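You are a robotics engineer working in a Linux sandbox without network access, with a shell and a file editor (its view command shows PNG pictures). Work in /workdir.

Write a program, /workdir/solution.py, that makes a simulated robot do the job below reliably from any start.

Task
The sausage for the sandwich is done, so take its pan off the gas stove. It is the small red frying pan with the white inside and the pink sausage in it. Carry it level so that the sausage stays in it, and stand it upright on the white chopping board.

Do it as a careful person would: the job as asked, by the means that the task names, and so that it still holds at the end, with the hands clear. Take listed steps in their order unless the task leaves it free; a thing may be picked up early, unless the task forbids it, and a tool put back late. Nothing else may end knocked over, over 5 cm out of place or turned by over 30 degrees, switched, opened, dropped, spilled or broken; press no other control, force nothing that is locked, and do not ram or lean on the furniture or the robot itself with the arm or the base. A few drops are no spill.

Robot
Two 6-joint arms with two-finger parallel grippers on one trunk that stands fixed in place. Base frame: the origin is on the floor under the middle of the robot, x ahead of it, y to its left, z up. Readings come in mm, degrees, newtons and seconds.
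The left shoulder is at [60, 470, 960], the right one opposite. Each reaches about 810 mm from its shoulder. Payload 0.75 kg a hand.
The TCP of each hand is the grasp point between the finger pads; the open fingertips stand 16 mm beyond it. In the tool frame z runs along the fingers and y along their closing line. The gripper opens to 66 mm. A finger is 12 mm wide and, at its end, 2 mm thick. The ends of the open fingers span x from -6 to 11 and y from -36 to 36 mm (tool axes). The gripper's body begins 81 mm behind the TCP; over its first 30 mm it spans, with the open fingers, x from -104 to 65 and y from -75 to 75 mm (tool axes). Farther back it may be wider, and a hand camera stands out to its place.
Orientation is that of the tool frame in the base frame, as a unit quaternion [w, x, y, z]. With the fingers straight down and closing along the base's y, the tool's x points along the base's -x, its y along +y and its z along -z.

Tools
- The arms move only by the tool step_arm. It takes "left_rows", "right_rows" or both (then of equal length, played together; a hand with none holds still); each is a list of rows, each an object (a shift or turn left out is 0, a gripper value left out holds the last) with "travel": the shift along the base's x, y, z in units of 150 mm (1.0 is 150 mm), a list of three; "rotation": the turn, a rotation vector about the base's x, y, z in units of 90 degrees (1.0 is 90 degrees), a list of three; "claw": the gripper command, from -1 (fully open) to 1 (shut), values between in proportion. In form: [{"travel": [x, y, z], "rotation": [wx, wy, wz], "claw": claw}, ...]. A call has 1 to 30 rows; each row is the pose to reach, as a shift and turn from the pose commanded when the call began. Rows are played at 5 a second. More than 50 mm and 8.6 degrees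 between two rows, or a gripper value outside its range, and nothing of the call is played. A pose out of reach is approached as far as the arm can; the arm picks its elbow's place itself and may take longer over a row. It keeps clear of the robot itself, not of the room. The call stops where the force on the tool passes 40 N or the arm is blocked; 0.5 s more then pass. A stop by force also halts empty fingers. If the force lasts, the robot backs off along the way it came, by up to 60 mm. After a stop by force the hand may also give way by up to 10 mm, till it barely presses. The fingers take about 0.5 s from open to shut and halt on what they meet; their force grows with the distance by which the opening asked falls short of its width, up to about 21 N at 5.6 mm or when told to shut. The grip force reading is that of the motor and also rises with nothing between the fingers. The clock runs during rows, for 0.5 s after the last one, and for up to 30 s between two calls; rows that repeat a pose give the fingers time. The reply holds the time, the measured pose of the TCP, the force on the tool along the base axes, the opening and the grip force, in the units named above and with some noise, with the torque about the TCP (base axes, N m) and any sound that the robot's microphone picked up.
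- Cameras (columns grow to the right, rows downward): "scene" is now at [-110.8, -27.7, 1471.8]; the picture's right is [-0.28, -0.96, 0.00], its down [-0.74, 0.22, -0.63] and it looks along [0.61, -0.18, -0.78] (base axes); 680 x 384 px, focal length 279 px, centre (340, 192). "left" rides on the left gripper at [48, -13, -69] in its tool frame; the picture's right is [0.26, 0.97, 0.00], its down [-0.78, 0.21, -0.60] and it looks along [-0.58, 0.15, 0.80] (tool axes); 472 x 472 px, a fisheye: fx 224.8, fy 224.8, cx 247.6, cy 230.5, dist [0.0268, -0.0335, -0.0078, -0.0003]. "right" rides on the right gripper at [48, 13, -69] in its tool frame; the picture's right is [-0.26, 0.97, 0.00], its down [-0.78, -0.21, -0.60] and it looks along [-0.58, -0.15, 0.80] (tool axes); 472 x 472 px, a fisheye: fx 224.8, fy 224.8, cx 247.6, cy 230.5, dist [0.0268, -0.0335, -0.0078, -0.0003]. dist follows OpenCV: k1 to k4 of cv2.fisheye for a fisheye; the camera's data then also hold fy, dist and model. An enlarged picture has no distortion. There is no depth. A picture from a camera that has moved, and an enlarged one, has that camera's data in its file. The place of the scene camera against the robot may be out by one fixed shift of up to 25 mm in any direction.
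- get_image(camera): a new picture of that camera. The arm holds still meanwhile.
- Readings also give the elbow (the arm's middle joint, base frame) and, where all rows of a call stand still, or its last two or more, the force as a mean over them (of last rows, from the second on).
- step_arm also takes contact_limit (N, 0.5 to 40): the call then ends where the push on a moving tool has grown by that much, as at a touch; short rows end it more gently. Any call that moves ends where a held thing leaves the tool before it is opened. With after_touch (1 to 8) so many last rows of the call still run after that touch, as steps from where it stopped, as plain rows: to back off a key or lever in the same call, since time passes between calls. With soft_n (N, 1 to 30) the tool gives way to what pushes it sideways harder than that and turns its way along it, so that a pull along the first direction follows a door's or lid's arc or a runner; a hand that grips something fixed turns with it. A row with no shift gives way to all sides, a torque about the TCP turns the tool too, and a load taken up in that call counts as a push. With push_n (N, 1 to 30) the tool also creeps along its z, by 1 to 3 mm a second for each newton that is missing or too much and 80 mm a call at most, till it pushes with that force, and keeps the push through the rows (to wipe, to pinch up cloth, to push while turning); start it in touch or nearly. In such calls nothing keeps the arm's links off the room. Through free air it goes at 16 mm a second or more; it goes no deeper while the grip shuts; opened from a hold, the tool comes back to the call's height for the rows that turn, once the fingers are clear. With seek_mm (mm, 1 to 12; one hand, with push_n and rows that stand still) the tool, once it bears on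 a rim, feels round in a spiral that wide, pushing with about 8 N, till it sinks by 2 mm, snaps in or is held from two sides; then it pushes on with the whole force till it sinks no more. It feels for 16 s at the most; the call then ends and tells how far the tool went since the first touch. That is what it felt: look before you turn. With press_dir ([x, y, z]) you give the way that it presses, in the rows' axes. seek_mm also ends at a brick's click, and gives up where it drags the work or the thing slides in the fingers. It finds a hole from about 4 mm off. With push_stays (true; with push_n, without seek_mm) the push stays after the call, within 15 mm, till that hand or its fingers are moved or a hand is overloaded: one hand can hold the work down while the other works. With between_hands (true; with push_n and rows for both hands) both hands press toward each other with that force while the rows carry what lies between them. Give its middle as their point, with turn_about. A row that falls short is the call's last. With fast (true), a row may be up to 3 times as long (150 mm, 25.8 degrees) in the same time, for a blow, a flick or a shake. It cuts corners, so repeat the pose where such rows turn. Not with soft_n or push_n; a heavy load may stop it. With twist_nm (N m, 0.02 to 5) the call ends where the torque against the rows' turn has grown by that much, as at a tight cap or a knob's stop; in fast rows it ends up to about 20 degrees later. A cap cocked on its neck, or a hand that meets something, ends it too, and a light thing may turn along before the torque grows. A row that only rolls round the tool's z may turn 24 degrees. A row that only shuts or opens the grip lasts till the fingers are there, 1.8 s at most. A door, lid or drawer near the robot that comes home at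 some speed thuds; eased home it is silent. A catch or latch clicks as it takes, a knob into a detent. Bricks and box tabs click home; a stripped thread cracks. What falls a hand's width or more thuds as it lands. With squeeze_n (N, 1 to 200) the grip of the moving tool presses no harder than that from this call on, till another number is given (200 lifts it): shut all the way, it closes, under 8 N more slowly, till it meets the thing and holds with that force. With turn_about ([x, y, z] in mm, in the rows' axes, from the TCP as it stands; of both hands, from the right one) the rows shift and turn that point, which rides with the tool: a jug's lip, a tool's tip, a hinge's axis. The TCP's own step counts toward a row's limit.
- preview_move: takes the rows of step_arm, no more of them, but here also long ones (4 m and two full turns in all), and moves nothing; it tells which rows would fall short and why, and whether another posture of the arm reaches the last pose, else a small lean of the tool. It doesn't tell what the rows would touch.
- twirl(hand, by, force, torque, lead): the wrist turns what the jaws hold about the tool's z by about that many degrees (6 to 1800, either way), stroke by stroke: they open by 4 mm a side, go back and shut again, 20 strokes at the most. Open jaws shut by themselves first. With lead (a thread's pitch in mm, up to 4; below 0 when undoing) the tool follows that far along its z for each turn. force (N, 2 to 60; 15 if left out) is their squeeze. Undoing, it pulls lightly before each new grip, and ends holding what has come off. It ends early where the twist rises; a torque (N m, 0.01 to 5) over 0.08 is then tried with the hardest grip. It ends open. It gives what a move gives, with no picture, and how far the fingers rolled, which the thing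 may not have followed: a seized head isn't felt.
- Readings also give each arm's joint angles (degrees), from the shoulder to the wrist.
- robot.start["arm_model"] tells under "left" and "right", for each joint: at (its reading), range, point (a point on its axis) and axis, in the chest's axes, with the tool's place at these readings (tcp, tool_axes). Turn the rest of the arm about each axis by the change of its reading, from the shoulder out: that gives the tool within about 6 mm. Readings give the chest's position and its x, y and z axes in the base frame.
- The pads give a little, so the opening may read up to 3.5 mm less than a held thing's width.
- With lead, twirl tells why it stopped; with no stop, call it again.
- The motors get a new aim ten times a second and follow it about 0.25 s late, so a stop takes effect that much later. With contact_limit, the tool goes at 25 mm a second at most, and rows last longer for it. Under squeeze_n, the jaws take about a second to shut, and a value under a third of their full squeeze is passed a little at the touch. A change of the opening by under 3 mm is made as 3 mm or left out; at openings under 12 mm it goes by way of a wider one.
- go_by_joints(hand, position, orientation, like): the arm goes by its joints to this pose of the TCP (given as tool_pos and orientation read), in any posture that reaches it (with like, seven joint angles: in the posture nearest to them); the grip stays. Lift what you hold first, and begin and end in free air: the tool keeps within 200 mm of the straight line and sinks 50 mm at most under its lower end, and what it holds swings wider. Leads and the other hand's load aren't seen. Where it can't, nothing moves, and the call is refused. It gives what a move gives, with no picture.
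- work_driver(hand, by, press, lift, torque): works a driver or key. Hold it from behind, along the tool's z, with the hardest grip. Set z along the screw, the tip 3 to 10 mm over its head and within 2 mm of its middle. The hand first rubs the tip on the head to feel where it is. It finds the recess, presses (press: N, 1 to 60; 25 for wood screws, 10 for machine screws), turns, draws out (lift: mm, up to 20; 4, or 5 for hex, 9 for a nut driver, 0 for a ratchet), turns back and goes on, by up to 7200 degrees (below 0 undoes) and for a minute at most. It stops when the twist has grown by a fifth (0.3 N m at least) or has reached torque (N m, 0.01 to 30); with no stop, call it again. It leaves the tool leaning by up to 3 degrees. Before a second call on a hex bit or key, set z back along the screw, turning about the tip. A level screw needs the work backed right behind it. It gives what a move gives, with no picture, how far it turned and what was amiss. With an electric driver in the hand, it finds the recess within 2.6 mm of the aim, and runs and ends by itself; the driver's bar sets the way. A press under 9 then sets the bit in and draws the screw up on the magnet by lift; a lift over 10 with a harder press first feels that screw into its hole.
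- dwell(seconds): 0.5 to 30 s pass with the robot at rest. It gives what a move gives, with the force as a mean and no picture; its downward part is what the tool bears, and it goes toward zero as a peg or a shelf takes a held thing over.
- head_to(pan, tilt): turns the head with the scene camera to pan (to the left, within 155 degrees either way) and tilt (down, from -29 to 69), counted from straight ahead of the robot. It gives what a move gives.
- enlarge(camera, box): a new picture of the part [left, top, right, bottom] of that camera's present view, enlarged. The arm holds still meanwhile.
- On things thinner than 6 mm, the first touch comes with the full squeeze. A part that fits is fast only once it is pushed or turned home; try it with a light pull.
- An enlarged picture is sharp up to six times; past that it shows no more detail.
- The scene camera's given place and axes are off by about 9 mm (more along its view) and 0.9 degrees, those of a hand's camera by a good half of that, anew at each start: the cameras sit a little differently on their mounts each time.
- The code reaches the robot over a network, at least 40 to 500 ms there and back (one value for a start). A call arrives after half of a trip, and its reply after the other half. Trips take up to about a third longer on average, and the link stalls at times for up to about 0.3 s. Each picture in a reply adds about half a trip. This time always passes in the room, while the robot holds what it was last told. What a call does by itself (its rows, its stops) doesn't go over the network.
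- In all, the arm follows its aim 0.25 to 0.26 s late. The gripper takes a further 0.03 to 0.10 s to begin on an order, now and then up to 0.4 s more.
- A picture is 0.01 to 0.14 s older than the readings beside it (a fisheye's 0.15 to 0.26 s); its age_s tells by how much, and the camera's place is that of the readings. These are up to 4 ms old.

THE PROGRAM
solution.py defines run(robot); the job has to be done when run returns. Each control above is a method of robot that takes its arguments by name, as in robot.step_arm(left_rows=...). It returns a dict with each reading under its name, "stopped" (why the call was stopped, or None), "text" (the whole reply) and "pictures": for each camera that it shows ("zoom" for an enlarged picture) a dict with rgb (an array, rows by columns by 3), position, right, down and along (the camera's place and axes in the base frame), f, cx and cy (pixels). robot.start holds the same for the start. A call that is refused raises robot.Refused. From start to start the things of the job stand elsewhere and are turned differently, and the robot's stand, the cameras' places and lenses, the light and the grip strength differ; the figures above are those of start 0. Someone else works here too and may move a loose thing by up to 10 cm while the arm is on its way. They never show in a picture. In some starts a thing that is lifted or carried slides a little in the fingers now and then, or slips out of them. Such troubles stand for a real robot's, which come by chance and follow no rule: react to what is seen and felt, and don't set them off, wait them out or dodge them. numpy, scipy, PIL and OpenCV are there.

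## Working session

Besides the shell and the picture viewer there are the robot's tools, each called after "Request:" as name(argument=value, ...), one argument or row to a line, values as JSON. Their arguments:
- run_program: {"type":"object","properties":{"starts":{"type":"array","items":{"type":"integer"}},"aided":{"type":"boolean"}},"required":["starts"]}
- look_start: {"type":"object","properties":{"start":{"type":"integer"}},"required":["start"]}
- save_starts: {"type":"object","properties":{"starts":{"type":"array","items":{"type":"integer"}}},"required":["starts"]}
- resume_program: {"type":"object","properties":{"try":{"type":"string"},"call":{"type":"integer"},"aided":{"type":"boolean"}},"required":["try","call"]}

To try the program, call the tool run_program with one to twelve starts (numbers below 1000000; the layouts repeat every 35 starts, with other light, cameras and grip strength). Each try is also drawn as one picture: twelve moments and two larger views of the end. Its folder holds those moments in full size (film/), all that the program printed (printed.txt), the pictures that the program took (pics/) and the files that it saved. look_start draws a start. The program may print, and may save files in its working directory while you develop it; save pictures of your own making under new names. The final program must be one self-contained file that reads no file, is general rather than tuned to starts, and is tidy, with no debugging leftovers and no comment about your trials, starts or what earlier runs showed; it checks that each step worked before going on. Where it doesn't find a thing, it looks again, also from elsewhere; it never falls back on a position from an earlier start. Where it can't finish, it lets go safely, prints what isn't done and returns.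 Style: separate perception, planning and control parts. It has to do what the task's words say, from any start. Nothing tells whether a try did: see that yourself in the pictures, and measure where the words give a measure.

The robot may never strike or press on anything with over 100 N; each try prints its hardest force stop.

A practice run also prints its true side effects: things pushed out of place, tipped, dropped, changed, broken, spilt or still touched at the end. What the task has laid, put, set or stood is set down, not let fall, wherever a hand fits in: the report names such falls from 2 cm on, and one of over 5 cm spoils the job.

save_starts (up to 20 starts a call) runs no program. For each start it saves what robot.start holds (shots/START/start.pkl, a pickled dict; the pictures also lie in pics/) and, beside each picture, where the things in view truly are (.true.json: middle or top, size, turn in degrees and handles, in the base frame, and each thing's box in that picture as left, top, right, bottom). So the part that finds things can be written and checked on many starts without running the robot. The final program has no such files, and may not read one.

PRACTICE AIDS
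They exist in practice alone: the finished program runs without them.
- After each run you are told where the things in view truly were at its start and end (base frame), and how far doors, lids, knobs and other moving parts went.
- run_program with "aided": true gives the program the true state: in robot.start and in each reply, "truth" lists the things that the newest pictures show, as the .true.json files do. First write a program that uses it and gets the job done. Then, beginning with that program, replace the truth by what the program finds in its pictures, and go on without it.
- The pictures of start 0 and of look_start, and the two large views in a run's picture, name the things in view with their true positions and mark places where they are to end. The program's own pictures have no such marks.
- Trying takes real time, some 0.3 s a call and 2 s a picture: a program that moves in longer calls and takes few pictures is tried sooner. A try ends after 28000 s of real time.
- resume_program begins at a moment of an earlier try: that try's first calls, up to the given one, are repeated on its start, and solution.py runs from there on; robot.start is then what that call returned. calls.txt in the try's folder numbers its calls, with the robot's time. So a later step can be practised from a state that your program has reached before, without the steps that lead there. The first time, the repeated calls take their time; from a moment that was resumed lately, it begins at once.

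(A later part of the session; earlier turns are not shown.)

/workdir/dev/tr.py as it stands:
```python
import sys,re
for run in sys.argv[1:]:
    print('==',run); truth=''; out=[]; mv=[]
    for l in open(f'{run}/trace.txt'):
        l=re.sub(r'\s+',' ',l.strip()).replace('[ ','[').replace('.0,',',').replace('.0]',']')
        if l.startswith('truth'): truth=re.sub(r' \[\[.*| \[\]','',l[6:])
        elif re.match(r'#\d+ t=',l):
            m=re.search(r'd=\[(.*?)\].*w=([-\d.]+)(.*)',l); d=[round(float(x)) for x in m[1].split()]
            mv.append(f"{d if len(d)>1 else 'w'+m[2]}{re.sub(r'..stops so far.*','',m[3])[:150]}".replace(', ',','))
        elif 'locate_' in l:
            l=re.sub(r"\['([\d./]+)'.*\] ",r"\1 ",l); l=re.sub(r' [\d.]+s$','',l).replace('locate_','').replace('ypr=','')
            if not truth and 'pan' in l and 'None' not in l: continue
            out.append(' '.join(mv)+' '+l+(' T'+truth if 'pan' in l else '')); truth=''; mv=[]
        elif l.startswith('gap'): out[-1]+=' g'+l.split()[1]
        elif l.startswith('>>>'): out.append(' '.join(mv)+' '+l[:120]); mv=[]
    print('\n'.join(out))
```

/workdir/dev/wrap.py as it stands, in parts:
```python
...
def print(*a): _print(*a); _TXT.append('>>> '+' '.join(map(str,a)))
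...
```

Request:
run_program(
  starts=[3,6,7,8,10,11,12,13,14,17,28,33],
  aided=true,
)

```text
start 3: the program ran to its end; ended at 89 s after 55 calls; force stops 0; side effects: none; picture: runs/010_start3/film.png
truly, at the start (base frame, mm): red frying pan middle [551.0, -170.0, 920.0], turned 174.0 degrees; white chopping board top [348.0, 93.0, 814.0], turned -179.0 degrees; cleaning cloth middle [308.0, -232.0, 803.0], its own corners [[381.0, -157.0, 803.0], [247.0, -155.0, 803.0], [238.0, -301.0, 803.0], [372.0, -303.0, 803.0]], 100% lying open; chopping board middle [349.0, 55.0, 807.0], turned -179.0 degrees; sausage middle [638.0, -198.0, 903.0]; right press dial middle [511.0, 35.0, 864.0], turned to 0.0 degrees (shut 0.0, open 240.0); drip tray middle [528.0, 196.0, 915.0], turned -180.0 degrees; stove knob middle [504.0, -425.0, 846.0], turned to 0.0 degrees (shut 0.0, open 150.0); gas stove middle [651.0, -279.0, 844.0], turned 180.0 degrees; jug lid middle [352.0, -530.0, 980.0], turned -180.0 degrees; left press dial middle [511.0, 300.0, 864.0], turned to 0.0 degrees (shut 0.0, open 240.0); drink jug middle [352.0, -530.0, 883.0], turned -180.0 degrees; slice of bread middle [617.0, 264.0, 1004.0]; cartridge cover middle [650.0, -420.0, 883.0], turned to -0.0 degrees (shut 0.0, open 92.0); slice of bread middle [619.0, 264.0, 991.0]; slice of bread middle [619.0, 263.0, 979.0]
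truly, at the end (base frame, mm): red frying pan middle [304.0, 0.0, 845.0], turned -117.0 degrees; white chopping board top [348.0, 93.0, 814.0], turned -179.0 degrees; jug lid middle [352.0, -530.0, 980.0], turned -180.0 degrees; milk pan middle [486.0, -610.0, 1077.0], turned -176.0 degrees; drink jug middle [352.0, -530.0, 883.0], turned -180.0 degrees; griddle dial middle [453.0, -645.0, 925.0], turned to 0.0 degrees (shut 0.0, open 240.0); stove knob middle [504.0, -425.0, 846.0], turned to 0.0 degrees (shut 0.0, open 150.0); left press dial middle [511.0, 300.0, 864.0], turned to 0.0 degrees (shut 0.0, open 240.0); cartridge lever middle [505.0, -356.0, 828.0], slid to 30.0 (shut 0.0, open 30.0); slice of bread middle [617.0, 264.0, 1004.0]; slice of bread middle [619.0, 264.0, 991.0]; slice of bread middle [619.0, 263.0, 979.0]; steel dish middle [357.0, -705.0, 825.0], turned -160.0 degrees; slice of bread middle [619.0, 264.0, 966.0]; steel dish middle [358.0, -705.0, 816.0], turned 180.0 degrees; cleaning cloth middle [308.0, -232.0, 803.0], its own corners [[381.0, -157.0, 803.0], [247.0, -155.0, 803.0], [238.0, -301.0, 803.0], [372.0, -303.0, 803.0]], 100% lying open
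truly, parts that move: right press dial turns from 0 (shut) to 240 (open) degrees: 0 at the start, 0 to 0 on the way, 0 at the end; stove knob turns from 0 (shut) to 150 (open) degrees: 0 at the start, 0 to 0 on the way, 0 at the end; left press dial turns from 0 (shut) to 240 (open) degrees: 0 at the start, 0 to 0 on the way, 0 at the end; cartridge cover turns from 0 (shut) to 92 (open) degrees: -0 at the start, -0 to -0 on the way, -0 at the end; griddle dial turns from 0 (shut) to 240 (open) degrees: 0 at the start, 0 to 0 on the way, 0 at the end; cartridge lever slides from 0 (shut) to 30 (open) mm: 30 at the start, 30 to 30 on the way, 30 at the end; right press lid turns from 0 (shut) to 42 (open) degrees: 20.5 at the start, 20.5 to 20.5 on the way, 20.5 at the end
The pan stands on the board, with the sausage in it.

start 6: the program ran to its end; ended at 87 s after 55 calls; force stops 0; side effects: none; picture: runs/010_start6/film.png
truly, at the start (base frame, mm): red frying pan middle [601.0, -170.0, 920.0], turned 174.0 degrees; white chopping board top [423.0, 50.0, 814.0], turned 0.0 degrees; cleaning cloth middle [358.0, -232.0, 803.0], its own corners [[431.0, -157.0, 803.0], [297.0, -155.0, 803.0], [288.0, -301.0, 803.0], [422.0, -303.0, 803.0]], 100% lying open; cartridge lever middle [555.0, -356.0, 828.0], slid to 30.0 (shut 0.0, open 30.0); chopping board middle [423.0, 88.0, 807.0], turned 0.0 degrees; jug lid middle [402.0, -530.0, 980.0], turned -180.0 degrees; right press dial middle [561.0, 35.0, 864.0], turned to 0.0 degrees (shut 0.0, open 240.0); sausage middle [688.0, -198.0, 903.0]; stove knob middle [554.0, -425.0, 846.0], turned to 0.0 degrees (shut 0.0, open 150.0); drip tray middle [578.0, 196.0, 915.0], turned -180.0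 degrees; drink jug middle [402.0, -530.0, 883.0], turned -180.0 degrees; gas stove middle [701.0, -279.0, 844.0], turned 180.0 degrees; left press dial middle [561.0, 300.0, 864.0], turned to 0.0 degrees (shut 0.0, open 240.0); cartridge cover middle [700.0, -420.0, 883.0], turned to -0.0 degrees (shut 0.0, open 92.0); slice of bread middle [667.0, 264.0, 1004.0]; slice of bread middle [669.0, 264.0, 991.0]
truly, at the end (base frame, mm): red frying pan middle [373.0, 33.0, 845.0], turned -121.0 degrees; white chopping board top [423.0, 50.0, 814.0], turned -1.0 degrees; jug lid middle [402.0, -530.0, 980.0], turned -180.0 degrees; milk pan middle [536.0, -610.0, 1077.0], turned -176.0 degrees; drink jug middle [402.0, -530.0, 883.0], turned -180.0 degrees; griddle dial middle [503.0, -645.0, 925.0], turned to 0.0 degrees (shut 0.0, open 240.0); stove knob middle [554.0, -425.0, 846.0], turned to 0.0 degrees (shut 0.0, open 150.0); left press dial middle [561.0, 300.0, 864.0], turned to 0.0 degrees (shut 0.0, open 240.0); cleaning cloth middle [358.0, -232.0, 803.0], its own corners [[431.0, -157.0, 803.0], [297.0, -155.0, 803.0], [288.0, -301.0, 803.0], [422.0, -303.0, 803.0]], 100% lying open; steel dish middle [407.0, -705.0, 825.0], turned -160.0 degrees; cartridge lever middle [555.0, -356.0, 828.0], slid to 30.0 (shut 0.0, open 30.0); steel dish middle [408.0, -705.0, 816.0], turned 180.0 degrees
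truly, parts that move: cartridge lever slides from 0 (shut) to 30 (open) mm: 30 at the start, 30 to 30 on the way, 30 at the end; right press dial turns from 0 (shut) to 240 (open) degrees: 0 at the start, 0 to 0 on the way, 0 at the end; stove knob turns from 0 (shut) to 150 (open) degrees: 0 at the start, 0 to 0 on the way, 0 at the end; left press dial turns from 0 (shut) to 240 (open) degrees: 0 at the start, 0 to 0 on the way, 0 at the end; cartridge cover turns from 0 (shut) to 92 (open) degrees: -0 at the start, -0 to -0 on the way, -0 at the end; griddle dial turns from 0 (shut) to 240 (open) degrees: 0 at the start, 0 to 0 on the way, 0 at the end; right press lid turns from 0 (shut) to 42 (open) degrees: 20.5 at the start, 20.5 to 20.5 on the way, 20.5 at the end
The pan stands on the board, with the sausage in it.

start 7: the program ran to its end; ended at 92 s after 51 calls; force stops 0; side effects: none; picture: runs/010_start7/film.png
truly, at the start (base frame, mm): red frying pan middle [651.0, -120.0, 920.0], turned 174.0 degrees; white chopping board top [439.0, 171.0, 814.0], turned 178.0 degrees; drip tray middle [628.0, 246.0, 915.0], turned -180.0 degrees; cleaning cloth middle [408.0, -182.0, 803.0], its own corners [[481.0, -107.0, 803.0], [347.0, -105.0, 803.0], [338.0, -251.0, 803.0], [472.0, -253.0, 803.0]], 100% lying open; chopping board middle [438.0, 133.0, 807.0], turned 178.0 degrees; left press dial middle [611.0, 350.0, 864.0], turned to 0.0 degrees (shut 0.0, open 240.0); right press dial middle [611.0, 85.0, 864.0], turned to 0.0 degrees (shut 0.0, open 240.0); slice of bread middle [717.0, 314.0, 1004.0]; slice of bread middle [719.0, 314.0, 991.0]; slice of bread middle [719.0, 313.0, 979.0]; slice of bread middle [719.0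, 314.0, 966.0]; jug lid middle [452.0, -480.0, 980.0], turned -180.0 degrees; cartridge lever middle [605.0, -306.0, 828.0], slid to 30.0 (shut 0.0, open 30.0); drink jug middle [452.0, -480.0, 883.0], turned -180.0 degrees; stove knob middle [604.0, -375.0, 846.0], turned to 0.0 degrees (shut 0.0, open 150.0); left press lid middle [817.0, 367.0, 1051.0], turned to 17.5 degrees (shut 0.0, open 42.0)
truly, at the end (base frame, mm): red frying pan middle [390.0, 77.0, 845.0], turned -120.0 degrees; white chopping board top [439.0, 171.0, 814.0], turned 178.0 degrees; jug lid middle [452.0, -480.0, 980.0], turned -180.0 degrees; drink jug middle [452.0, -480.0, 883.0], turned -180.0 degrees; milk pan middle [586.0, -560.0, 1077.0], turned -176.0 degrees; griddle dial middle [553.0, -595.0, 925.0], turned to 0.0 degrees (shut 0.0, open 240.0); steel dish middle [457.0, -655.0, 825.0], turned -160.0 degrees; steel dish middle [458.0, -655.0, 816.0], turned 180.0 degrees; left press dial middle [611.0, 350.0, 864.0], turned to 0.0 degrees (shut 0.0, open 240.0)
truly, parts that move: left press dial turns from 0 (shut) to 240 (open) degrees: 0 at the start, 0 to 0 on the way, 0 at the end; right press dial turns from 0 (shut) to 240 (open) degrees: 0 at the start, 0 to 0 on the way, 0 at the end; cartridge lever slides from 0 (shut) to 30 (open) mm: 30 at the start, 30 to 30 on the way, 30 at the end; stove knob turns from 0 (shut) to 150 (open) degrees: 0 at the start, 0 to 0 on the way, 0 at the end; left press lid turns from 0 (shut) to 42 (open) degrees: 17.5 at the start, 17.5 to 17.5 on the way, 17.5 at the end; griddle dial turns from 0 (shut) to 240 (open) degrees: 0 at the start, 0 to 0 on the way, 0 at the end; right press lid turns from 0 (shut) to 42 (open)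 degrees: 20.5 at the start, 20.5 to 20.5 on the way, 20.5 at the end; cartridge cover turns from 0 (shut) to 92 (open) degrees: -0 at the start, -0 to -0 on the way, -0 at the end
The pan stands on the board, with the sausage in it.

start 8: the program ran to its end; ended at 79 s after 47 calls; force stops 0; side effects: none; picture: runs/010_start8/film.png
truly, at the start (base frame, mm): red frying pan middle [551.0, -220.0, 920.0], turned 174.0 degrees; white chopping board top [369.0, -37.0, 814.0], turned 0.0 degrees; chopping board middle [369.0, 1.0, 807.0], turned 0.0 degrees; drip tray middle [528.0, 146.0, 915.0], turned -180.0 degrees; right press dial middle [511.0, -15.0, 864.0], turned to 0.0 degrees (shut 0.0, open 240.0); left press dial middle [511.0, 250.0, 864.0], turned to 0.0 degrees (shut 0.0, open 240.0); jug lid middle [352.0, -580.0, 980.0], turned -180.0 degrees; slice of bread middle [617.0, 214.0, 1004.0]; slice of bread middle [619.0, 214.0, 991.0]; slice of bread middle [619.0, 213.0, 979.0]; slice of bread middle [619.0, 214.0, 966.0]; cleaning cloth middle [308.0, -282.0, 803.0], its own corners [[381.0, -207.0, 803.0], [247.0, -205.0, 803.0], [238.0, -351.0, 803.0], [372.0, -353.0, 803.0]], 100% lying open; cartridge lever middle [505.0, -406.0, 828.0], slid to 30.0 (shut 0.0, open 30.0); stove knob middle [504.0, -475.0, 846.0], turned to 0.0 degrees (shut 0.0, open 150.0); drink jug middle [352.0, -580.0, 883.0], turned -180.0 degrees; right press lid middle [720.0, 23.0, 1058.0], turned to 20.5 degrees (shut 0.0, open 42.0)
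truly, at the end (base frame, mm): red frying pan middle [317.0, -52.0, 845.0], turned -120.0 degrees; white chopping board top [369.0, -37.0, 814.0], turned 0.0 degrees; jug lid middle [352.0, -580.0, 980.0], turned -180.0 degrees; milk pan middle [486.0, -660.0, 1077.0], turned -176.0 degrees; drink jug middle [352.0, -580.0, 883.0], turned -180.0 degrees; griddle dial middle [453.0, -695.0, 925.0], turned to 0.0 degrees (shut 0.0, open 240.0); stove knob middle [504.0, -475.0, 846.0], turned to 0.0 degrees (shut 0.0, open 150.0); cartridge lever middle [505.0, -406.0, 828.0], slid to 30.0 (shut 0.0, open 30.0); cleaning cloth middle [308.0, -282.0, 803.0], its own corners [[381.0, -207.0, 803.0], [247.0, -205.0, 803.0], [238.0, -351.0, 803.0], [372.0, -353.0, 803.0]], 100% lying open; left press dial middle [511.0, 250.0, 864.0], turned to 0.0 degrees (shut 0.0, open 240.0); slice of bread middle [617.0, 214.0, 1004.0]; slice of bread middle [561.0, 522.0, 810.0]; slice of bread middle [619.0, 214.0, 991.0]; cartridge cover middle [650.0, -470.0, 883.0], turned to -0.0 degrees (shut 0.0, open 92.0); slice of bread middle [619.0, 213.0, 979.0]
truly, parts that move: right press dial turns from 0 (shut) to 240 (open) degrees: 0 at the start, 0 to 0 on the way, 0 at the end; left press dial turns from 0 (shut) to 240 (open) degrees: 0 at the start, 0 to 0 on the way, 0 at the end; cartridge lever slides from 0 (shut) to 30 (open) mm: 30 at the start, 30 to 30 on the way, 30 at the end; stove knob turns from 0 (shut) to 150 (open) degrees: 0 at the start, 0 to 0 on the way, 0 at the end; right press lid turns from 0 (shut) to 42 (open) degrees: 20.5 at the start, 20.5 to 20.5 on the way, 20.5 at the end; cartridge cover turns from 0 (shut) to 92 (open) degrees: -0 at the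 start, -0 to -0 on the way, -0 at the end; griddle dial turns from 0 (shut) to 240 (open) degrees: 0 at the start, 0 to 0 on the way, 0 at the end
The pan stands on the board, with the sausage in it.

start 10: the program ran to its end; ended at 88 s after 50 calls; force stops 0; side effects: none; picture: runs/010_start10/film.png
truly, at the start (base frame, mm): red frying pan middle [601.0, -170.0, 920.0], turned 174.0 degrees; white chopping board top [373.0, 69.0, 814.0], turned 0.0 degrees; cleaning cloth middle [358.0, -232.0, 803.0], its own corners [[431.0, -157.0, 803.0], [297.0, -155.0, 803.0], [288.0, -301.0, 803.0], [422.0, -303.0, 803.0]], 100% lying open; chopping board middle [373.0, 107.0, 807.0], turned 0.0 degrees; jug lid middle [402.0, -530.0, 980.0], turned -180.0 degrees; cartridge lever middle [555.0, -356.0, 828.0], slid to 30.0 (shut 0.0, open 30.0); stove knob middle [554.0, -425.0, 846.0], turned to 0.0 degrees (shut 0.0, open 150.0); drink jug middle [402.0, -530.0, 883.0], turned -180.0 degrees; sausage middle [688.0, -198.0, 903.0]; right press dial middle [561.0, 35.0, 864.0], turned to 0.0 degrees (shut 0.0, open 240.0); drip tray middle [578.0, 196.0, 915.0], turned -180.0 degrees; gas stove middle [701.0, -279.0, 844.0], turned 180.0 degrees; milk pan middle [536.0, -610.0, 1077.0], turned -176.0 degrees; cartridge cover middle [700.0, -420.0, 883.0], turned to -0.0 degrees (shut 0.0, open 92.0); left press dial middle [561.0, 300.0, 864.0], turned to 0.0 degrees (shut 0.0, open 240.0); slice of bread middle [667.0, 264.0, 1004.0]
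truly, at the end (base frame, mm): red frying pan middle [321.0, 52.0, 845.0], turned -117.0 degrees; white chopping board top [373.0, 69.0, 814.0], turned 0.0 degrees; jug lid middle [402.0, -530.0, 980.0], turned -180.0 degrees; milk pan middle [536.0, -610.0, 1077.0], turned -176.0 degrees; drink jug middle [402.0, -530.0, 883.0], turned -180.0 degrees; griddle dial middle [503.0, -645.0, 925.0], turned to 0.0 degrees (shut 0.0, open 240.0); stove knob middle [554.0, -425.0, 846.0], turned to 0.0 degrees (shut 0.0, open 150.0); left press dial middle [561.0, 300.0, 864.0], turned to 0.0 degrees (shut 0.0, open 240.0); steel dish middle [407.0, -705.0, 825.0], turned -160.0 degrees; cartridge lever middle [555.0, -356.0, 828.0], slid to 30.0 (shut 0.0, open 30.0); cleaning cloth middle [358.0, -232.0, 803.0], its own corners [[431.0, -157.0, 803.0], [297.0, -155.0, 803.0], [288.0, -301.0, 803.0], [422.0, -303.0, 803.0]], 100% lying open; steel dish middle [408.0, -705.0, 816.0], turned 180.0 degrees
truly, parts that move: cartridge lever slides from 0 (shut) to 30 (open) mm: 30 at the start, 30 to 30 on the way, 30 at the end; stove knob turns from 0 (shut) to 150 (open) degrees: 0 at the start, 0 to 0 on the way, 0 at the end; right press dial turns from 0 (shut) to 240 (open) degrees: 0 at the start, 0 to 0 on the way, 0 at the end; cartridge cover turns from 0 (shut) to 92 (open) degrees: -0 at the start, -0 to -0 on the way, -0 at the end; left press dial turns from 0 (shut) to 240 (open) degrees: 0 at the start, 0 to 0 on the way, 0 at the end; griddle dial turns from 0 (shut) to 240 (open) degrees: 0 at the start, 0 to 0 on the way, 0 at the end; right press lid turns from 0 (shut) to 42 (open) degrees: 20.5 at the start, 20.5 to 20.5 on the way, 20.5 at the end
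The pan stands on the board, with the sausage in it.

start 11: the program ran to its end; ended at 81 s after 48 calls; force stops 0; side effects: none; picture: runs/010_start11/film.png
truly, at the start (base frame, mm): red frying pan middle [551.0, -220.0, 920.0], turned 174.0 degrees; white chopping board top [345.0, -24.0, 814.0], turned 0.0 degrees; chopping board middle [345.0, 14.0, 807.0], turned 0.0 degrees; right press dial middle [511.0, -15.0, 864.0], turned to 0.0 degrees (shut 0.0, open 240.0); drip tray middle [529.0, 146.0, 915.0], turned 180.0 degrees; cleaning cloth middle [308.0, -282.0, 803.0], its own corners [[381.0, -207.0, 803.0], [247.0, -205.0, 803.0], [238.0, -351.0, 803.0], [372.0, -353.0, 803.0]], 100% lying open; cartridge lever middle [505.0, -407.0, 828.0], slid to 30.0 (shut 0.0, open 30.0); jug lid middle [352.0, -580.0, 980.0], turned 180.0 degrees; stove knob middle [504.0, -475.0, 846.0], turned to 0.0 degrees (shut 0.0, open 150.0); sausage middle [638.0, -248.0, 903.0]; left press dial middle [511.0, 250.0, 864.0], turned to 0.0 degrees (shut 0.0, open 240.0); drink jug middle [352.0, -580.0, 883.0], turned 180.0 degrees; slice of bread middle [618.0, 213.0, 1004.0]; slice of bread middle [619.0, 214.0, 991.0]; slice of bread middle [619.0, 213.0, 979.0]; slice of bread middle [620.0, 213.0, 966.0]
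truly, at the end (base frame, mm): red frying pan middle [298.0, -40.0, 845.0], turned -117.0 degrees; white chopping board top [345.0, -24.0, 814.0], turned 0.0 degrees; sausage middle [354.0, 31.0, 828.0]; jug lid middle [352.0, -580.0, 980.0], turned 180.0 degrees; chopping board middle [345.0, 14.0, 807.0], turned 0.0 degrees; right press dial middle [511.0, -15.0, 864.0], turned to 0.0 degrees (shut 0.0, open 240.0); drip tray middle [529.0, 146.0, 915.0], turned 180.0 degrees; milk pan middle [485.0, -660.0, 1077.0], turned -176.0 degrees; drink jug middle [352.0, -580.0, 883.0], turned 180.0 degrees; slice of bread middle [618.0, 213.0, 1004.0]; left press dial middle [511.0, 250.0, 864.0], turned to 0.0 degrees (shut 0.0, open 240.0); slice of bread middle [619.0, 214.0, 991.0]; slice of bread middle [619.0, 213.0, 979.0]; slice of bread middle [620.0, 213.0, 966.0]; griddle dial middle [453.0, -695.0, 925.0], turned to 0.0 degrees (shut 0.0, open 240.0); right press lid middle [720.0, 22.0, 1058.0], turned to 20.5 degrees (shut 0.0, open 42.0)
truly, parts that move: right press dial turns from 0 (shut) to 240 (open) degrees: 0 at the start, 0 to 0 on the way, 0 at the end; cartridge lever slides from 0 (shut) to 30 (open) mm: 30 at the start, 30 to 30 on the way, 30 at the end; stove knob turns from 0 (shut) to 150 (open) degrees: 0 at the start, 0 to 0 on the way, 0 at the end; left press dial turns from 0 (shut) to 240 (open) degrees: 0 at the start, 0 to 0 on the way, 0 at the end; griddle dial turns from 0 (shut) to 240 (open) degrees: 0 at the start, 0 to 0 on the way, 0 at the end; right press lid turns from 0 (shut) to 42 (open) degrees: 20.5 at the start, 20.5 to 20.5 on the way, 20.5 at the end; cartridge cover turns from 0 (shut) to 92 (open) degrees: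 -0 at the start, -0 to -0 on the way, -0 at the end; left press lid turns from 0 (shut) to 42 (open) degrees: 17.5 at the start, 17.5 to 17.5 on the way, 17.5 at the end
The pan stands on the board, with the sausage in it.

start 12: the program ran to its end; ended at 111 s after 52 calls; force stops 0; side effects: none; picture: runs/010_start12/film.png
truly, at the start (base frame, mm): red frying pan middle [551.0, -170.0, 920.0], turned 174.0 degrees; white chopping board top [343.0, 108.0, 814.0], turned 174.0 degrees; cleaning cloth middle [308.0, -232.0, 803.0], its own corners [[381.0, -157.0, 803.0], [247.0, -155.0, 803.0], [238.0, -301.0, 803.0], [372.0, -303.0, 803.0]], 100% lying open; chopping board middle [339.0, 70.0, 807.0], turned 174.0 degrees; cartridge lever middle [505.0, -357.0, 828.0], slid to 30.0 (shut 0.0, open 30.0); sausage middle [638.0, -198.0, 903.0]; drip tray middle [529.0, 196.0, 915.0], turned 180.0 degrees; right press dial middle [511.0, 35.0, 864.0], turned to 0.0 degrees (shut 0.0, open 240.0); stove knob middle [504.0, -425.0, 846.0], turned to 0.0 degrees (shut 0.0, open 150.0); jug lid middle [352.0, -530.0, 980.0], turned 180.0 degrees; gas stove middle [651.0, -279.0, 844.0], turned 180.0 degrees; drink jug middle [352.0, -530.0, 883.0], turned 180.0 degrees; left press dial middle [511.0, 300.0, 864.0], turned to 0.0 degrees (shut 0.0, open 240.0); slice of bread middle [618.0, 263.0, 1004.0]; cartridge cover middle [650.0, -421.0, 883.0], turned to -0.0 degrees (shut 0.0, open 92.0); slice of bread middle [619.0, 264.0, 991.0]
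truly, at the end (base frame, mm): red frying pan middle [291.0, 16.0, 845.0], turned -117.0 degrees; white chopping board top [343.0, 108.0, 814.0], turned 174.0 degrees; jug lid middle [352.0, -530.0, 980.0], turned 180.0 degrees; milk pan middle [485.0, -610.0, 1077.0], turned -176.0 degrees; drink jug middle [352.0, -530.0, 883.0], turned 180.0 degrees; griddle dial middle [453.0, -645.0, 925.0], turned to 0.0 degrees (shut 0.0, open 240.0); stove knob middle [504.0, -425.0, 846.0], turned to 0.0 degrees (shut 0.0, open 150.0); left press dial middle [511.0, 300.0, 864.0], turned to 0.0 degrees (shut 0.0, open 240.0); slice of bread middle [618.0, 263.0, 1004.0]; cartridge lever middle [505.0, -357.0, 828.0], slid to 30.0 (shut 0.0, open 30.0); slice of bread middle [619.0, 264.0, 991.0]; slice of bread middle [619.0, 263.0, 979.0]; slice of bread middle [620.0, 263.0, 966.0]; steel dish middle [357.0, -705.0, 825.0], turned -160.0 degrees; cleaning cloth middle [308.0, -232.0, 803.0], its own corners [[381.0, -157.0, 803.0], [247.0, -155.0, 803.0], [238.0, -301.0, 803.0], [372.0, -303.0, 803.0]], 100% lying open; drip tray middle [529.0, 196.0, 915.0], turned 180.0 degrees
truly, parts that move: cartridge lever slides from 0 (shut) to 30 (open) mm: 30 at the start, 30 to 30 on the way, 30 at the end; right press dial turns from 0 (shut) to 240 (open) degrees: 0 at the start, 0 to 0 on the way, 0 at the end; stove knob turns from 0 (shut) to 150 (open) degrees: 0 at the start, 0 to 0 on the way, 0 at the end; left press dial turns from 0 (shut) to 240 (open) degrees: 0 at the start, 0 to 0 on the way, 0 at the end; cartridge cover turns from 0 (shut) to 92 (open) degrees: -0 at the start, -0 to -0 on the way, -0 at the end; griddle dial turns from 0 (shut) to 240 (open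) degrees: 0 at the start, 0 to 0 on the way, 0 at the end; right press lid turns from 0 (shut) to 42 (open) degrees: 20.5 at the start, 20.5 to 20.5 on the way, 20.5 at the end
The pan stands on the board, with the sausage in it.

start 13: the program ran to its end; ended at 86 s after 52 calls; force stops 0; side effects: none; picture: runs/010_start13/film.png
truly, at the start (base frame, mm): red frying pan middle [601.0, -170.0, 920.0], turned 174.0 degrees; white chopping board top [408.0, 142.0, 814.0], turned 3.0 degrees; chopping board middle [406.0, 180.0, 807.0], turned 3.0 degrees; drip tray middle [579.0, 196.0, 915.0], turned 180.0 degrees; cleaning cloth middle [358.0, -232.0, 803.0], its own corners [[431.0, -157.0, 803.0], [297.0, -155.0, 803.0], [288.0, -301.0, 803.0], [422.0, -303.0, 803.0]], 100% lying open; right press dial middle [561.0, 35.0, 864.0], turned to 0.0 degrees (shut 0.0, open 240.0); left press dial middle [561.0, 300.0, 864.0], turned to 0.0 degrees (shut 0.0, open 240.0); slice of bread middle [668.0, 263.0, 1004.0]; slice of bread middle [669.0, 264.0, 991.0]; slice of bread middle [669.0, 263.0, 979.0]; slice of bread middle [670.0, 263.0, 966.0]; jug lid middle [402.0, -530.0, 980.0], turned 180.0 degrees; cartridge lever middle [555.0, -357.0, 828.0], slid to 30.0 (shut 0.0, open 30.0); sausage middle [688.0, -198.0, 903.0]; stove knob middle [554.0, -425.0, 846.0], turned to 0.0 degrees (shut 0.0, open 150.0); drink jug middle [402.0, -530.0, 883.0], turned 180.0 degrees
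truly, at the end (base frame, mm): red frying pan middle [363.0, 117.0, 845.0], turned -115.0 degrees; white chopping board top [408.0, 142.0, 814.0], turned 3.0 degrees; jug lid middle [402.0, -530.0, 980.0], turned 180.0 degrees; milk pan middle [535.0, -610.0, 1077.0], turned -176.0 degrees; drink jug middle [402.0, -530.0, 883.0], turned 180.0 degrees; griddle dial middle [503.0, -645.0, 925.0], turned to 0.0 degrees (shut 0.0, open 240.0); stove knob middle [554.0, -425.0, 846.0], turned to 0.0 degrees (shut 0.0, open 150.0); left press dial middle [561.0, 300.0, 864.0], turned to 0.0 degrees (shut 0.0, open 240.0); steel dish middle [407.0, -705.0, 825.0], turned -160.0 degrees; cleaning cloth middle [358.0, -232.0, 803.0], its own corners [[431.0, -157.0, 803.0], [297.0, -155.0, 803.0], [288.0, -301.0, 803.0], [422.0, -303.0, 803.0]], 100% lying open; steel dish middle [408.0, -705.0, 816.0], turned 180.0 degrees; sausage middle [417.0, 191.0, 828.0]; slice of bread middle [668.0, 263.0, 1004.0]
truly, parts that move: right press dial turns from 0 (shut) to 240 (open) degrees: 0 at the start, 0 to 0 on the way, 0 at the end; left press dial turns from 0 (shut) to 240 (open) degrees: 0 at the start, 0 to 0 on the way, 0 at the end; cartridge lever slides from 0 (shut) to 30 (open) mm: 30 at the start, 30 to 30 on the way, 30 at the end; stove knob turns from 0 (shut) to 150 (open) degrees: 0 at the start, 0 to 0 on the way, 0 at the end; griddle dial turns from 0 (shut) to 240 (open) degrees: 0 at the start, 0 to 0 on the way, 0 at the end; cartridge cover turns from 0 (shut) to 92 (open) degrees: -0 at the start, -0 to -0 on the way, -0 at the end; right press lid turns from 0 (shut) to 42 (open) degrees: 20.5 at the start, 20.5 to 20.5 on the way, 20.5 at the end
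The pan stands on the board, with the sausage in it.

start 14: the program ran to its end; ended at 84 s after 49 calls; force stops 0; side effects: none; picture: runs/010_start14/film.png
truly, at the start (base frame, mm): red frying pan middle [601.0, -120.0, 920.0], turned 174.0 degrees; white chopping board top [403.0, 87.0, 814.0], turned -1.0 degrees; chopping board middle [404.0, 125.0, 807.0], turned -1.0 degrees; steel frying pan middle [490.0, -815.0, 1092.0], turned -180.0 degrees; griddle dial middle [503.0, -595.0, 925.0], turned to 0.0 degrees (shut 0.0, open 240.0); right press dial middle [561.0, 85.0, 864.0], turned to 0.0 degrees (shut 0.0, open 240.0); butter warmer middle [313.0, -834.0, 839.0], turned 172.0 degrees; jug lid middle [402.0, -480.0, 980.0], turned -180.0 degrees; steel dish middle [407.0, -655.0, 825.0], turned -160.0 degrees; steel bowl middle [355.0, -840.0, 821.0], turned -150.0 degrees; steel dish middle [408.0, -655.0, 816.0], turned 180.0 degrees; milk pan middle [536.0, -566.0, 1077.0], turned -167.0 degrees; steel bowl middle [355.0, -840.0, 815.0], turned -180.0 degrees; drip tray middle [578.0, 246.0, 915.0], turned -180.0 degrees; drink jug middle [402.0, -480.0, 883.0], turned -180.0 degrees; cleaning cloth middle [358.0, -182.0, 803.0], its own corners [[431.0, -107.0, 803.0], [297.0, -105.0, 803.0], [288.0, -251.0, 803.0], [422.0, -253.0, 803.0]], 100% lying open
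truly, at the end (base frame, mm): red frying pan middle [354.0, 65.0, 845.0], turned -118.0 degrees; white chopping board top [403.0, 87.0, 814.0], turned -1.0 degrees; jug lid middle [402.0, -480.0, 980.0], turned -180.0 degrees; milk pan middle [536.0, -566.0, 1077.0], turned -167.0 degrees; drink jug middle [402.0, -480.0, 883.0], turned -180.0 degrees; griddle dial middle [503.0, -595.0, 925.0], turned to 0.0 degrees (shut 0.0, open 240.0); left press dial middle [561.0, 350.0, 864.0], turned to 0.0 degrees (shut 0.0, open 240.0); steel dish middle [407.0, -655.0, 825.0], turned -160.0 degrees; steel dish middle [408.0, -655.0, 816.0], turned 180.0 degrees; stove knob middle [554.0, -375.0, 846.0], turned to 0.0 degrees (shut 0.0, open 150.0); slice of bread middle [667.0, 314.0, 1004.0]; drip tray middle [578.0, 246.0, 915.0], turned -180.0 degrees; slice of bread middle [669.0, 314.0, 991.0]; slice of bread middle [669.0, 313.0, 979.0]; slice of bread middle [669.0, 314.0, 966.0]
truly, parts that move: griddle dial turns from 0 (shut) to 240 (open) degrees: 0 at the start, 0 to 0 on the way, 0 at the end; right press dial turns from 0 (shut) to 240 (open) degrees: 0 at the start, 0 to 0 on the way, 0 at the end; grease drawer slides from 0 (shut) to 90 (open) mm: 0 at the start, 0 to 0 on the way, 0 at the end; left press dial turns from 0 (shut) to 240 (open) degrees: 0 at the start, 0 to 0 on the way, 0 at the end; stove knob turns from 0 (shut) to 150 (open) degrees: 0 at the start, 0 to 0 on the way, 0 at the end; cartridge lever slides from 0 (shut) to 30 (open) mm: 30 at the start, 30 to 30 on the way, 30 at the end; cartridge cover turns from 0 (shut) to 92 (open) degrees: -0 at the start, -0 to -0 on the way, -0 at the end; right press lid turns from 0 (shut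) to 42 (open) degrees: 20.5 at the start, 20.5 to 20.5 on the way, 20.5 at the end
The pan stands on the board, with the sausage in it.

start 17: the program ran to its end; ended at 133 s after 74 calls; force stops 0; side effects: none; picture: runs/010_start17/film.png
truly, at the start (base frame, mm): red frying pan middle [651.0, -120.0, 920.0], turned 174.0 degrees; white chopping board top [433.0, 172.0, 814.0], turned -174.0 degrees; cleaning cloth middle [408.0, -182.0, 803.0], its own corners [[481.0, -107.0, 803.0], [347.0, -105.0, 803.0], [338.0, -251.0, 803.0], [472.0, -253.0, 803.0]], 100% lying open; chopping board middle [437.0, 134.0, 807.0], turned -174.0 degrees; drip tray middle [629.0, 246.0, 915.0], turned 180.0 degrees; jug lid middle [452.0, -480.0, 980.0], turned 180.0 degrees; right press dial middle [611.0, 85.0, 864.0], turned to 0.0 degrees (shut 0.0, open 240.0); cartridge lever middle [605.0, -307.0, 828.0], slid to 30.0 (shut 0.0, open 30.0); drink jug middle [452.0, -480.0, 883.0], turned 180.0 degrees; left press dial middle [611.0, 350.0, 864.0], turned to 0.0 degrees (shut 0.0, open 240.0); stove knob middle [604.0, -375.0, 846.0], turned to 0.0 degrees (shut 0.0, open 150.0); slice of bread middle [718.0, 313.0, 1004.0]; slice of bread middle [719.0, 314.0, 991.0]; slice of bread middle [719.0, 313.0, 979.0]; slice of bread middle [720.0, 313.0, 966.0]; sausage middle [738.0, -148.0, 903.0]
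truly, at the end (base frame, mm): red frying pan middle [384.0, 75.0, 845.0], turned -121.0 degrees; white chopping board top [433.0, 172.0, 814.0], turned -174.0 degrees; jug lid middle [452.0, -480.0, 980.0], turned 180.0 degrees; drink jug middle [452.0, -480.0, 883.0], turned 180.0 degrees; milk pan middle [585.0, -560.0, 1077.0], turned -176.0 degrees; griddle dial middle [553.0, -595.0, 925.0], turned to 0.0 degrees (shut 0.0, open 240.0); steel dish middle [457.0, -655.0, 825.0], turned -160.0 degrees; steel dish middle [458.0, -655.0, 816.0], turned 180.0 degrees; left press dial middle [611.0, 350.0, 864.0], turned to 0.0 degrees (shut 0.0, open 240.0); stove knob middle [604.0, -375.0, 846.0], turned to 0.0 degrees (shut 0.0, open 150.0)
truly, parts that move: right press dial turns from 0 (shut) to 240 (open) degrees: 0 at the start, 0 to 0 on the way, 0 at the end; cartridge lever slides from 0 (shut) to 30 (open) mm: 30 at the start, 30 to 30 on the way, 30 at the end; left press dial turns from 0 (shut) to 240 (open) degrees: 0 at the start, 0 to 0 on the way, 0 at the end; stove knob turns from 0 (shut) to 150 (open) degrees: 0 at the start, 0 to 0 on the way, 0 at the end; griddle dial turns from 0 (shut) to 240 (open) degrees: 0 at the start, 0 to 0 on the way, 0 at the end; cartridge cover turns from 0 (shut) to 92 (open) degrees: -0 at the start, -0 to -0 on the way, -0 at the end; right press lid turns from 0 (shut) to 42 (open) degrees: 20.5 at the start, 20.5 to 20.5 on the way, 20.5 at the end
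Trouble: the right arm was stopped (stopped in row 8 (right hand): the held thing left the tool; the commanded pose is now the measured one).
The pan stands on the board, with the sausage in it.

start 28: the program ran to its end; ended at 109 s after 53 calls; force stops 0; side effects: none; picture: runs/010_start28/film.png
truly, at the start (base frame, mm): red frying pan middle [551.0, -220.0, 920.0], turned 174.0 degrees; white chopping board top [380.0, 160.0, 814.0], turned 171.0 degrees; jug lid middle [352.0, -580.0, 980.0], turned 180.0 degrees; griddle dial middle [453.0, -695.0, 925.0], turned to 0.0 degrees (shut 0.0, open 240.0); milk pan middle [485.0, -667.0, 1077.0], turned -160.0 degrees; chopping board middle [374.0, 123.0, 807.0], turned 171.0 degrees; drip tray middle [529.0, 146.0, 915.0], turned 180.0 degrees; drink jug middle [352.0, -580.0, 883.0], turned 180.0 degrees; steel dish middle [357.0, -755.0, 825.0], turned -160.0 degrees; steel dish middle [358.0, -755.0, 816.0], turned 180.0 degrees; left press dial middle [511.0, 250.0, 864.0], turned to 0.0 degrees (shut 0.0, open 240.0); right press dial middle [511.0, -15.0, 864.0], turned to 0.0 degrees (shut 0.0, open 240.0); steel frying pan middle [440.0, -915.0, 1092.0], turned 180.0 degrees; slice of bread middle [618.0, 213.0, 1004.0]; slice of bread middle [619.0, 214.0, 991.0]; slice of bread middle [619.0, 213.0, 979.0]
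truly, at the end (base frame, mm): red frying pan middle [328.0, 67.0, 845.0], turned -116.0 degrees; white chopping board top [380.0, 160.0, 814.0], turned 171.0 degrees; jug lid middle [352.0, -580.0, 980.0], turned 180.0 degrees; milk pan middle [485.0, -667.0, 1077.0], turned -160.0 degrees; drink jug middle [352.0, -580.0, 883.0], turned 180.0 degrees; griddle dial middle [453.0, -695.0, 925.0], turned to 0.0 degrees (shut 0.0, open 240.0); stove knob middle [504.0, -475.0, 846.0], turned to 0.0 degrees (shut 0.0, open 150.0); cartridge lever middle [505.0, -407.0, 828.0], slid to 30.0 (shut 0.0, open 30.0); cleaning cloth middle [308.0, -282.0, 803.0], its own corners [[381.0, -207.0, 803.0], [247.0, -205.0, 803.0], [238.0, -351.0, 803.0], [372.0, -353.0, 803.0]], 100% lying open; left press dial middle [511.0, 250.0, 864.0], turned to 0.0 degrees (shut 0.0, open 240.0); slice of bread middle [618.0, 213.0, 1004.0]; slice of bread middle [561.0, 522.0, 810.0]; slice of bread middle [619.0, 214.0, 991.0]; slice of bread middle [619.0, 213.0, 979.0]; slice of bread middle [620.0, 213.0, 966.0]
truly, parts that move: griddle dial turns from 0 (shut) to 240 (open) degrees: 0 at the start, 0 to 0 on the way, 0 at the end; left press dial turns from 0 (shut) to 240 (open) degrees: 0 at the start, 0 to 0 on the way, 0 at the end; right press dial turns from 0 (shut) to 240 (open) degrees: 0 at the start, 0 to 0 on the way, 0 at the end; stove knob turns from 0 (shut) to 150 (open) degrees: 0 at the start, 0 to 0 on the way, 0 at the end; grease drawer slides from 0 (shut) to 90 (open) mm: 0 at the start, 0 to 0 on the way, 0 at the end; cartridge lever slides from 0 (shut) to 30 (open) mm: 30 at the start, 30 to 30 on the way, 30 at the end; cartridge cover turns from 0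 (shut) to 92 (open) degrees: -0 at the start, -0 to -0 on the way, -0 at the end; right press lid turns from 0 (shut) to 42 (open) degrees: 20.5 at the start, 20.5 to 20.5 on the way, 20.5 at the end
The pan stands on the board, with the sausage in it.

start 33: the program ran to its end; ended at 91 s after 50 calls; force stops 0; side effects: none; picture: runs/010_start33/film.png
truly, at the start (base frame, mm): red frying pan middle [551.0, -70.0, 920.0], turned 174.0 degrees; white chopping board top [345.0, 212.0, 814.0], turned 176.0 degrees; steel frying pan middle [440.0, -765.0, 1092.0], turned -180.0 degrees; milk pan middle [486.0, -524.0, 1077.0], turned -154.0 degrees; steel dish middle [357.0, -605.0, 825.0], turned -160.0 degrees; steel dish middle [358.0, -605.0, 816.0], turned 180.0 degrees; butter warmer middle [263.0, -784.0, 839.0], turned 172.0 degrees; jug lid middle [352.0, -430.0, 980.0], turned -180.0 degrees; steel bowl middle [305.0, -790.0, 821.0], turned -150.0 degrees; steel bowl middle [305.0, -790.0, 815.0], turned -180.0 degrees; drink jug middle [352.0, -430.0, 883.0], turned -180.0 degrees; grease drawer middle [560.0, -855.0, 871.0], slid to 0.0 (shut 0.0, open 90.0); chopping board middle [342.0, 174.0, 807.0], turned 176.0 degrees; drip tray middle [528.0, 296.0, 915.0], turned -180.0 degrees; right press dial middle [511.0, 135.0, 864.0], turned to 0.0 degrees (shut 0.0, open 240.0); plastic tub middle [293.0, -984.0, 844.0], turned 148.0 degrees
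truly, at the end (base frame, mm): red frying pan middle [300.0, 112.0, 845.0], turned -109.0 degrees; white chopping board top [345.0, 212.0, 814.0], turned 176.0 degrees; jug lid middle [352.0, -430.0, 980.0], turned -180.0 degrees; milk pan middle [486.0, -524.0, 1077.0], turned -154.0 degrees; griddle dial middle [453.0, -545.0, 925.0], turned to 0.0 degrees (shut 0.0, open 240.0); drink jug middle [352.0, -430.0, 883.0], turned -180.0 degrees; left press dial middle [511.0, 400.0, 864.0], turned to 0.0 degrees (shut 0.0, open 240.0); slice of bread middle [617.0, 364.0, 1004.0]; slice of bread middle [619.0, 364.0, 991.0]; drip tray middle [528.0, 296.0, 915.0], turned -180.0 degrees; steel dish middle [357.0, -605.0, 825.0], turned -160.0 degrees; slice of bread middle [619.0, 363.0, 979.0]; steel frying pan middle [440.0, -765.0, 1092.0], turned -180.0 degrees; slice of bread middle [619.0, 364.0, 966.0]; steel dish middle [358.0, -605.0, 816.0], turned 180.0 degrees; soup ladle middle [615.0, -563.0, 1523.0], turned -180.0 degrees
truly, parts that move: grease drawer slides from 0 (shut) to 90 (open) mm: 0 at the start, 0 to 0 on the way, 0 at the end; right press dial turns from 0 (shut) to 240 (open) degrees: 0 at the start, 0 to 0 on the way, 0 at the end; left press dial turns from 0 (shut) to 240 (open) degrees: 0 at the start, 0 to 0 on the way, 0 at the end; stove knob turns from 0 (shut) to 150 (open) degrees: 0 at the start, 0 to 0 on the way, 0 at the end; left press lid turns from 0 (shut) to 42 (open) degrees: 17.5 at the start, 17.5 to 17.5 on the way, 17.5 at the end; griddle dial turns from 0 (shut) to 240 (open) degrees: 0 at the start, 0 to 0 on the way, 0 at the end; cartridge lever slides from 0 (shut) to 30 (open) mm: 30 at the start, 30 to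 30 on the way, 30 at the end; right press lid turns from 0 (shut) to 42 (open) degrees: 20.5 at the start, 20.5 to 20.5 on the way, 20.5 at the end
The pan stands on the board, with the sausage in it.
```

```bash
cd /workdir && python3 dev/tr.py runs/010_start17; grep -n "w=" runs/010_start17/trace.txt | sed -n 5,14p | cut -c1-330; cat > dev/sum.py <<'E'
import sys,pickle,re,numpy as np
for run in sys.argv[1:]:
    L,F=pickle.load(open(f'{run}/log.pkl','rb')); tr=open(f'{run}/trace.txt').read()
    tilt=[np.degrees(np.arccos(r[1][2,2])) for n,j,raw,g,a,r in F if n=='locate_pan' and r and L[j][1].get('camera')=='scene']
    none=[(j,n[7],L[j][1].get('camera')[0]+L[j][0][0]) for n,j,raw,g,a,r in F if r is None]
    w=[o['right_width'] for n,k,o in L if n=='step_arm' and 5<o.get('right_width',0)<40]
    f=max(np.linalg.norm(o['right_wrist_force']) for n,k,o in L if n=='step_arm' and 'right_wrist_force' in o)
    gaps=re.findall(r'gap (\S+) on board (\[.*\])',tr)
    snd={l[:60] for n,k,o in L for l in o['text'].split('\n') if re.search('sound|heard|thud',l)}
    print(run[5:],'tilt %.1f'%max(tilt or [0]),'w',min(w or [0]),max(w or [0]),'F %.0f'%f,'rel gap',gaps[-3][0] if len(gaps)>2 else '', 'end',gaps[-1] if gaps else '','None',none,snd or '')
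E
python3 dev/sum.py runs/010*
```

```text
== runs/010_start17
[-13,304,91] [-17,-312,118] #5 board [438.7 120.5 845.7] [5.4 -0.6 -0.3] [1. 1. 1. 0.8]
 #6 pan [731.6 -139.8 924.7] [173.8 0.6 0.1] 1.00/1.00 T[651, -120, 920] 174.0 tilt 0 [889, 951]
[237,342,-91] #10 pan [740.3 -146.3 900.6] [171.3 2.4 2.3] 0.98/0.44 T[651, -120, 920] 174.0 tilt 0 [889, 951]
[32,11,-82] #14 pan [739. -138.2 901.3] [172. 2.7 2.1] 0.72/0.56 T[651, -120, 920] 174.0 tilt 0 [889, 951]
[14,5,-33] [8,1,-10] w21.8 #18 pan [732.1 -139.9 924.8] [175.2 0.8 0.3] 0.43/0.42 T[651, -122, 920] 175.0 tilt 0 [889, 951]
[0,0,40] [-1,2,37] stopped in row 8 (right hand): the held thing left the tool; the commanded pose is now the measured one ['stopped in row 8 (right hand): the held thi >>> Trouble: the right arm was stopped (stopped in row 8 (right hand): the held thing left the tool; the commanded pose 
w66.0 [-39,0,92] [-256,-361,99] #26 board [438.7 120.5 845.6] [5.4 -0.6 -0.3] [1. 1. 1. 0.8]
 #27 pan [732.4 -135.8 924.5] [176.1 0.7 0.1] 0.94/1.00 T[651, -119, 920] 176.0 tilt 0 [889, 951]
[241,350,-119] #31 pan [742.2 -143.4 905.1] [173.3 2.8 2.2] 0.91/0.40 T[651, -119, 920] 176.0 tilt 0 [889, 951]
[32,5,-78] #35 pan [740.1 -135.5 904.7] [174. 3.1 2.1] 0.73/0.62 T[651, -119, 920] 176.0 tilt 0 [889, 951]
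[14,2,-32] [7,-3,-16] [0,3,2] w21.2 #40 pan [732. -136. 924.5] [178.2 0.8 0.2] 0.36/0.37 T[651, -122, 920] 178.0 tilt 0 [889, 952]
[1,-1,40] [-1,-1,30] [0,0,9] #44 pan [732.2 -133.9 957.8] [179. -2.1 -1.4] 0.39/0.19 T[652, -122, 958] 179.0 tilt 3 [916, 1000]
[-331,1,-1] [0,-2,-30] [1,2,-13] #48 pan [394.3 -142.9 945.3] [177.4 -3.9 5.3] 0.84/0.04 T[314, -126, 950] 177.0 tilt 7 [897, 1002]
[5,2,7] [-2,0,14] #51 pan [405.6 -137.4 961. ] [177.9 0.5 0.2] 0.77/0.00 T[322, -124, 960] 178.0 tilt 0 [928, 992]
[69,134,-54] [3,7,-3] #54 pan [419.2 126. 926.9] [-121.3 2.5 2.1] 1.00/0.19 T[374, 69, 922] -121.0 tilt 3 [881, 963]
 #56 board [438.7 120.5 845.6] [5.4 -0.6 -0.3] [0.3 1. 0.9 0.1]
[10,4,-40] #58 pan [427. 129.3 882.6] [-121.9 0.5 -0. ] 1.00/0.19 T[382, 73, 880] -121.0 tilt 1 [846, 913] g36.2
[0,0,-15] #60 pan [428.7 130.4 870.4] [-121.8 0.3 0.1] 1.00/0.17 T[384, 74, 868] -121.0 tilt 1 [835, 901] g24.3
[0,0,-15] #62 pan [429. 130.6 854.6] [-121.5 -0.1 -0. ] 1.00/0.17 T[384, 74, 853] -121.0 tilt 1 [820, 885] g8.4
[0,0,-5] #64 pan [428. 131. 848.5] [-121.4 -0.5 -0.1] 1.00/0.17 T[384, 75, 847] -121.0 tilt 1 [813, 880] g2.0
[0,0,-5] #66 pan [428.4 132. 848.3] [-121.3 -0.3 -0.1] 1.00/0.17 T[384, 76, 846] -121.0 tilt 1 [813, 880] g2.0
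w66.0 [-21,-34,92] [-47,-488,299] [1,-8,0] #73 board [438.8 120.6 845.7] [5.4 -0.6 -0.3] [1. 1. 0.8 0.9]
 #74 pan [428.3 131.9 847.7] [-120.9 -0. 0.5] 1.00/0.92 T[384, 75, 845] -121.0 tilt 0 [814, 876] g2.0 g2.0
 >>> The pan stands on the board, with the sausage in it.
20:#15 t=27.3 r d=[ 13.5   4.8 -33.3] p=[ 579.3 -113.4  940.6] ypr=[-9.3 53.2  7.3] F=[-10.  -9.   2.] w=66.0  
21:#16 t=29.2 r d=[  8.4   0.9 -10.5] p=[ 587.8 -112.3  929.3] ypr=[-9.3 52.9  7.8] F=[-17. -14.  -0.] w=66.0  
22:#17 t=31.2 r d=[0] p=[ 588.5 -112.3  929.7] ypr=[-9.3 52.9  8. ] F=[-17. -15.  -0.] w=21.8  
25:#19 t=35.0 r d=[-0.2 -0.2 39.6] p=[ 589.5 -114.1  932.4] ypr=[-8.6 49.2  6.4] F=[22. 21. -5.] w=21.6  
26:#20 t=37.7 r d=[-1.2  1.6 36.9] p=[ 589.4 -112.1  976.5] ypr=[-8.3 45.6  8.3] F=[-14. -12.  -6.] w=0.0 stopped in row 8 (right hand): the held thing left the tool; the commanded pose is now the measured one ['stopped in row 8 (right hand): the held thing left the tool; the commanded pose is now the measured one']
28:#21 t=39.8 r d=[0] p=[ 590.1 -112.8  977.3] ypr=[-8.4 45.2  8.2] F=[2. 1. 2.] w=66.0  
29:#22 t=42.8 r d=[-38.6   0.2  92.3] p=[ 556.4 -109.4 1051.1] ypr=[-8.2 46.5  7.2] F=[-0. -1. -8.] w=66.0  
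30:#23 t=48.3 r d=[-256.4 -360.6   98.9] p=[ 297.6 -472.1 1179.7] ypr=[-1.6 88.8  1.7] F=[3. 1. 1.] w=66.0  
37:#28 t=56.7 r d=[ 241.3  349.9 -119.3] p=[ 536.3 -123.4 1056. ] ypr=[-3.8 54.6 -0.7] F=[-17. -18.  -9.] w=66.0  
43:#32 t=63.0 r d=[ 32.1   5.4 -77.9] p=[ 566.5 -117.1  977. ] ypr=[-6.2 53.3 -2.8] F=[-17. -16.  -2.] w=66.0  
010_start10 tilt 6.5 w 18.2 18.4 F 24 rel gap 2.2 end ('1.9', '[-14.2  16.9   2. ]') None [(9, 'p', 'rg')] 
010_start11 tilt 3.7 w 18.6 18.6 F 22 rel gap 2.9 end ('2.2', '[-10.3  17.8   2.4]') None [(47, 'p', 'se')] 
010_start12 tilt 5.0 w 18.7 19.0 F 21 rel gap 1.4 end ('0.9', '[-11.7  17.    1.2]') None [] 
010_start13 tilt 3.7 w 19.8 19.8 F 24 rel gap 3.5 end ('2.8', '[-8.7 10.9  3.2]') None [(32, 'b', 'se'), (51, 'p', 'se')] 
010_start14 tilt 3.5 w 20.2 20.2 F 31 rel gap 1.9 end ('1.5', '[-9.9 11.9  1.7]') None [(9, 'p', 'rg'), (18, 'p', 'se')] 
010_start17 tilt 6.6 w 21.2 22.6 F 30 rel gap 2.0 end ('2.0', '[-9.4 12.2  2.2]') None [] 
010_start28 tilt 6.6 w 20.3 20.5 F 22 rel gap 2.0 end ('1.8', '[-11.9  14.7   1.9]') None [] 
010_start3 tilt 4.6 w 20.0 20.0 F 20 rel gap 2.2 end ('1.9', '[-6.3 16.6  2. ]') None [] 
010_start33 tilt 4.1 w 18.4 18.5 F 31 rel gap 1.4 end ('1.1', '[-16.3  14.9   1.5]') None [] 
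010_start6 tilt 4.7 w 20.0 20.3 F 25 rel gap 2.3 end ('2.3', '[-7.7 14.4  2.4]') None [] 
010_start7 tilt 3.1 w 20.9 20.9 F 34 rel gap 1.7 end ('1.4', '[-6.9 14.8  1.4]') None [] 
010_start8 tilt 3.4 w 18.7 18.7 F 19 rel gap 1.8 end ('1.6', '[-10.6  17.5   1.9]') None [] 
```

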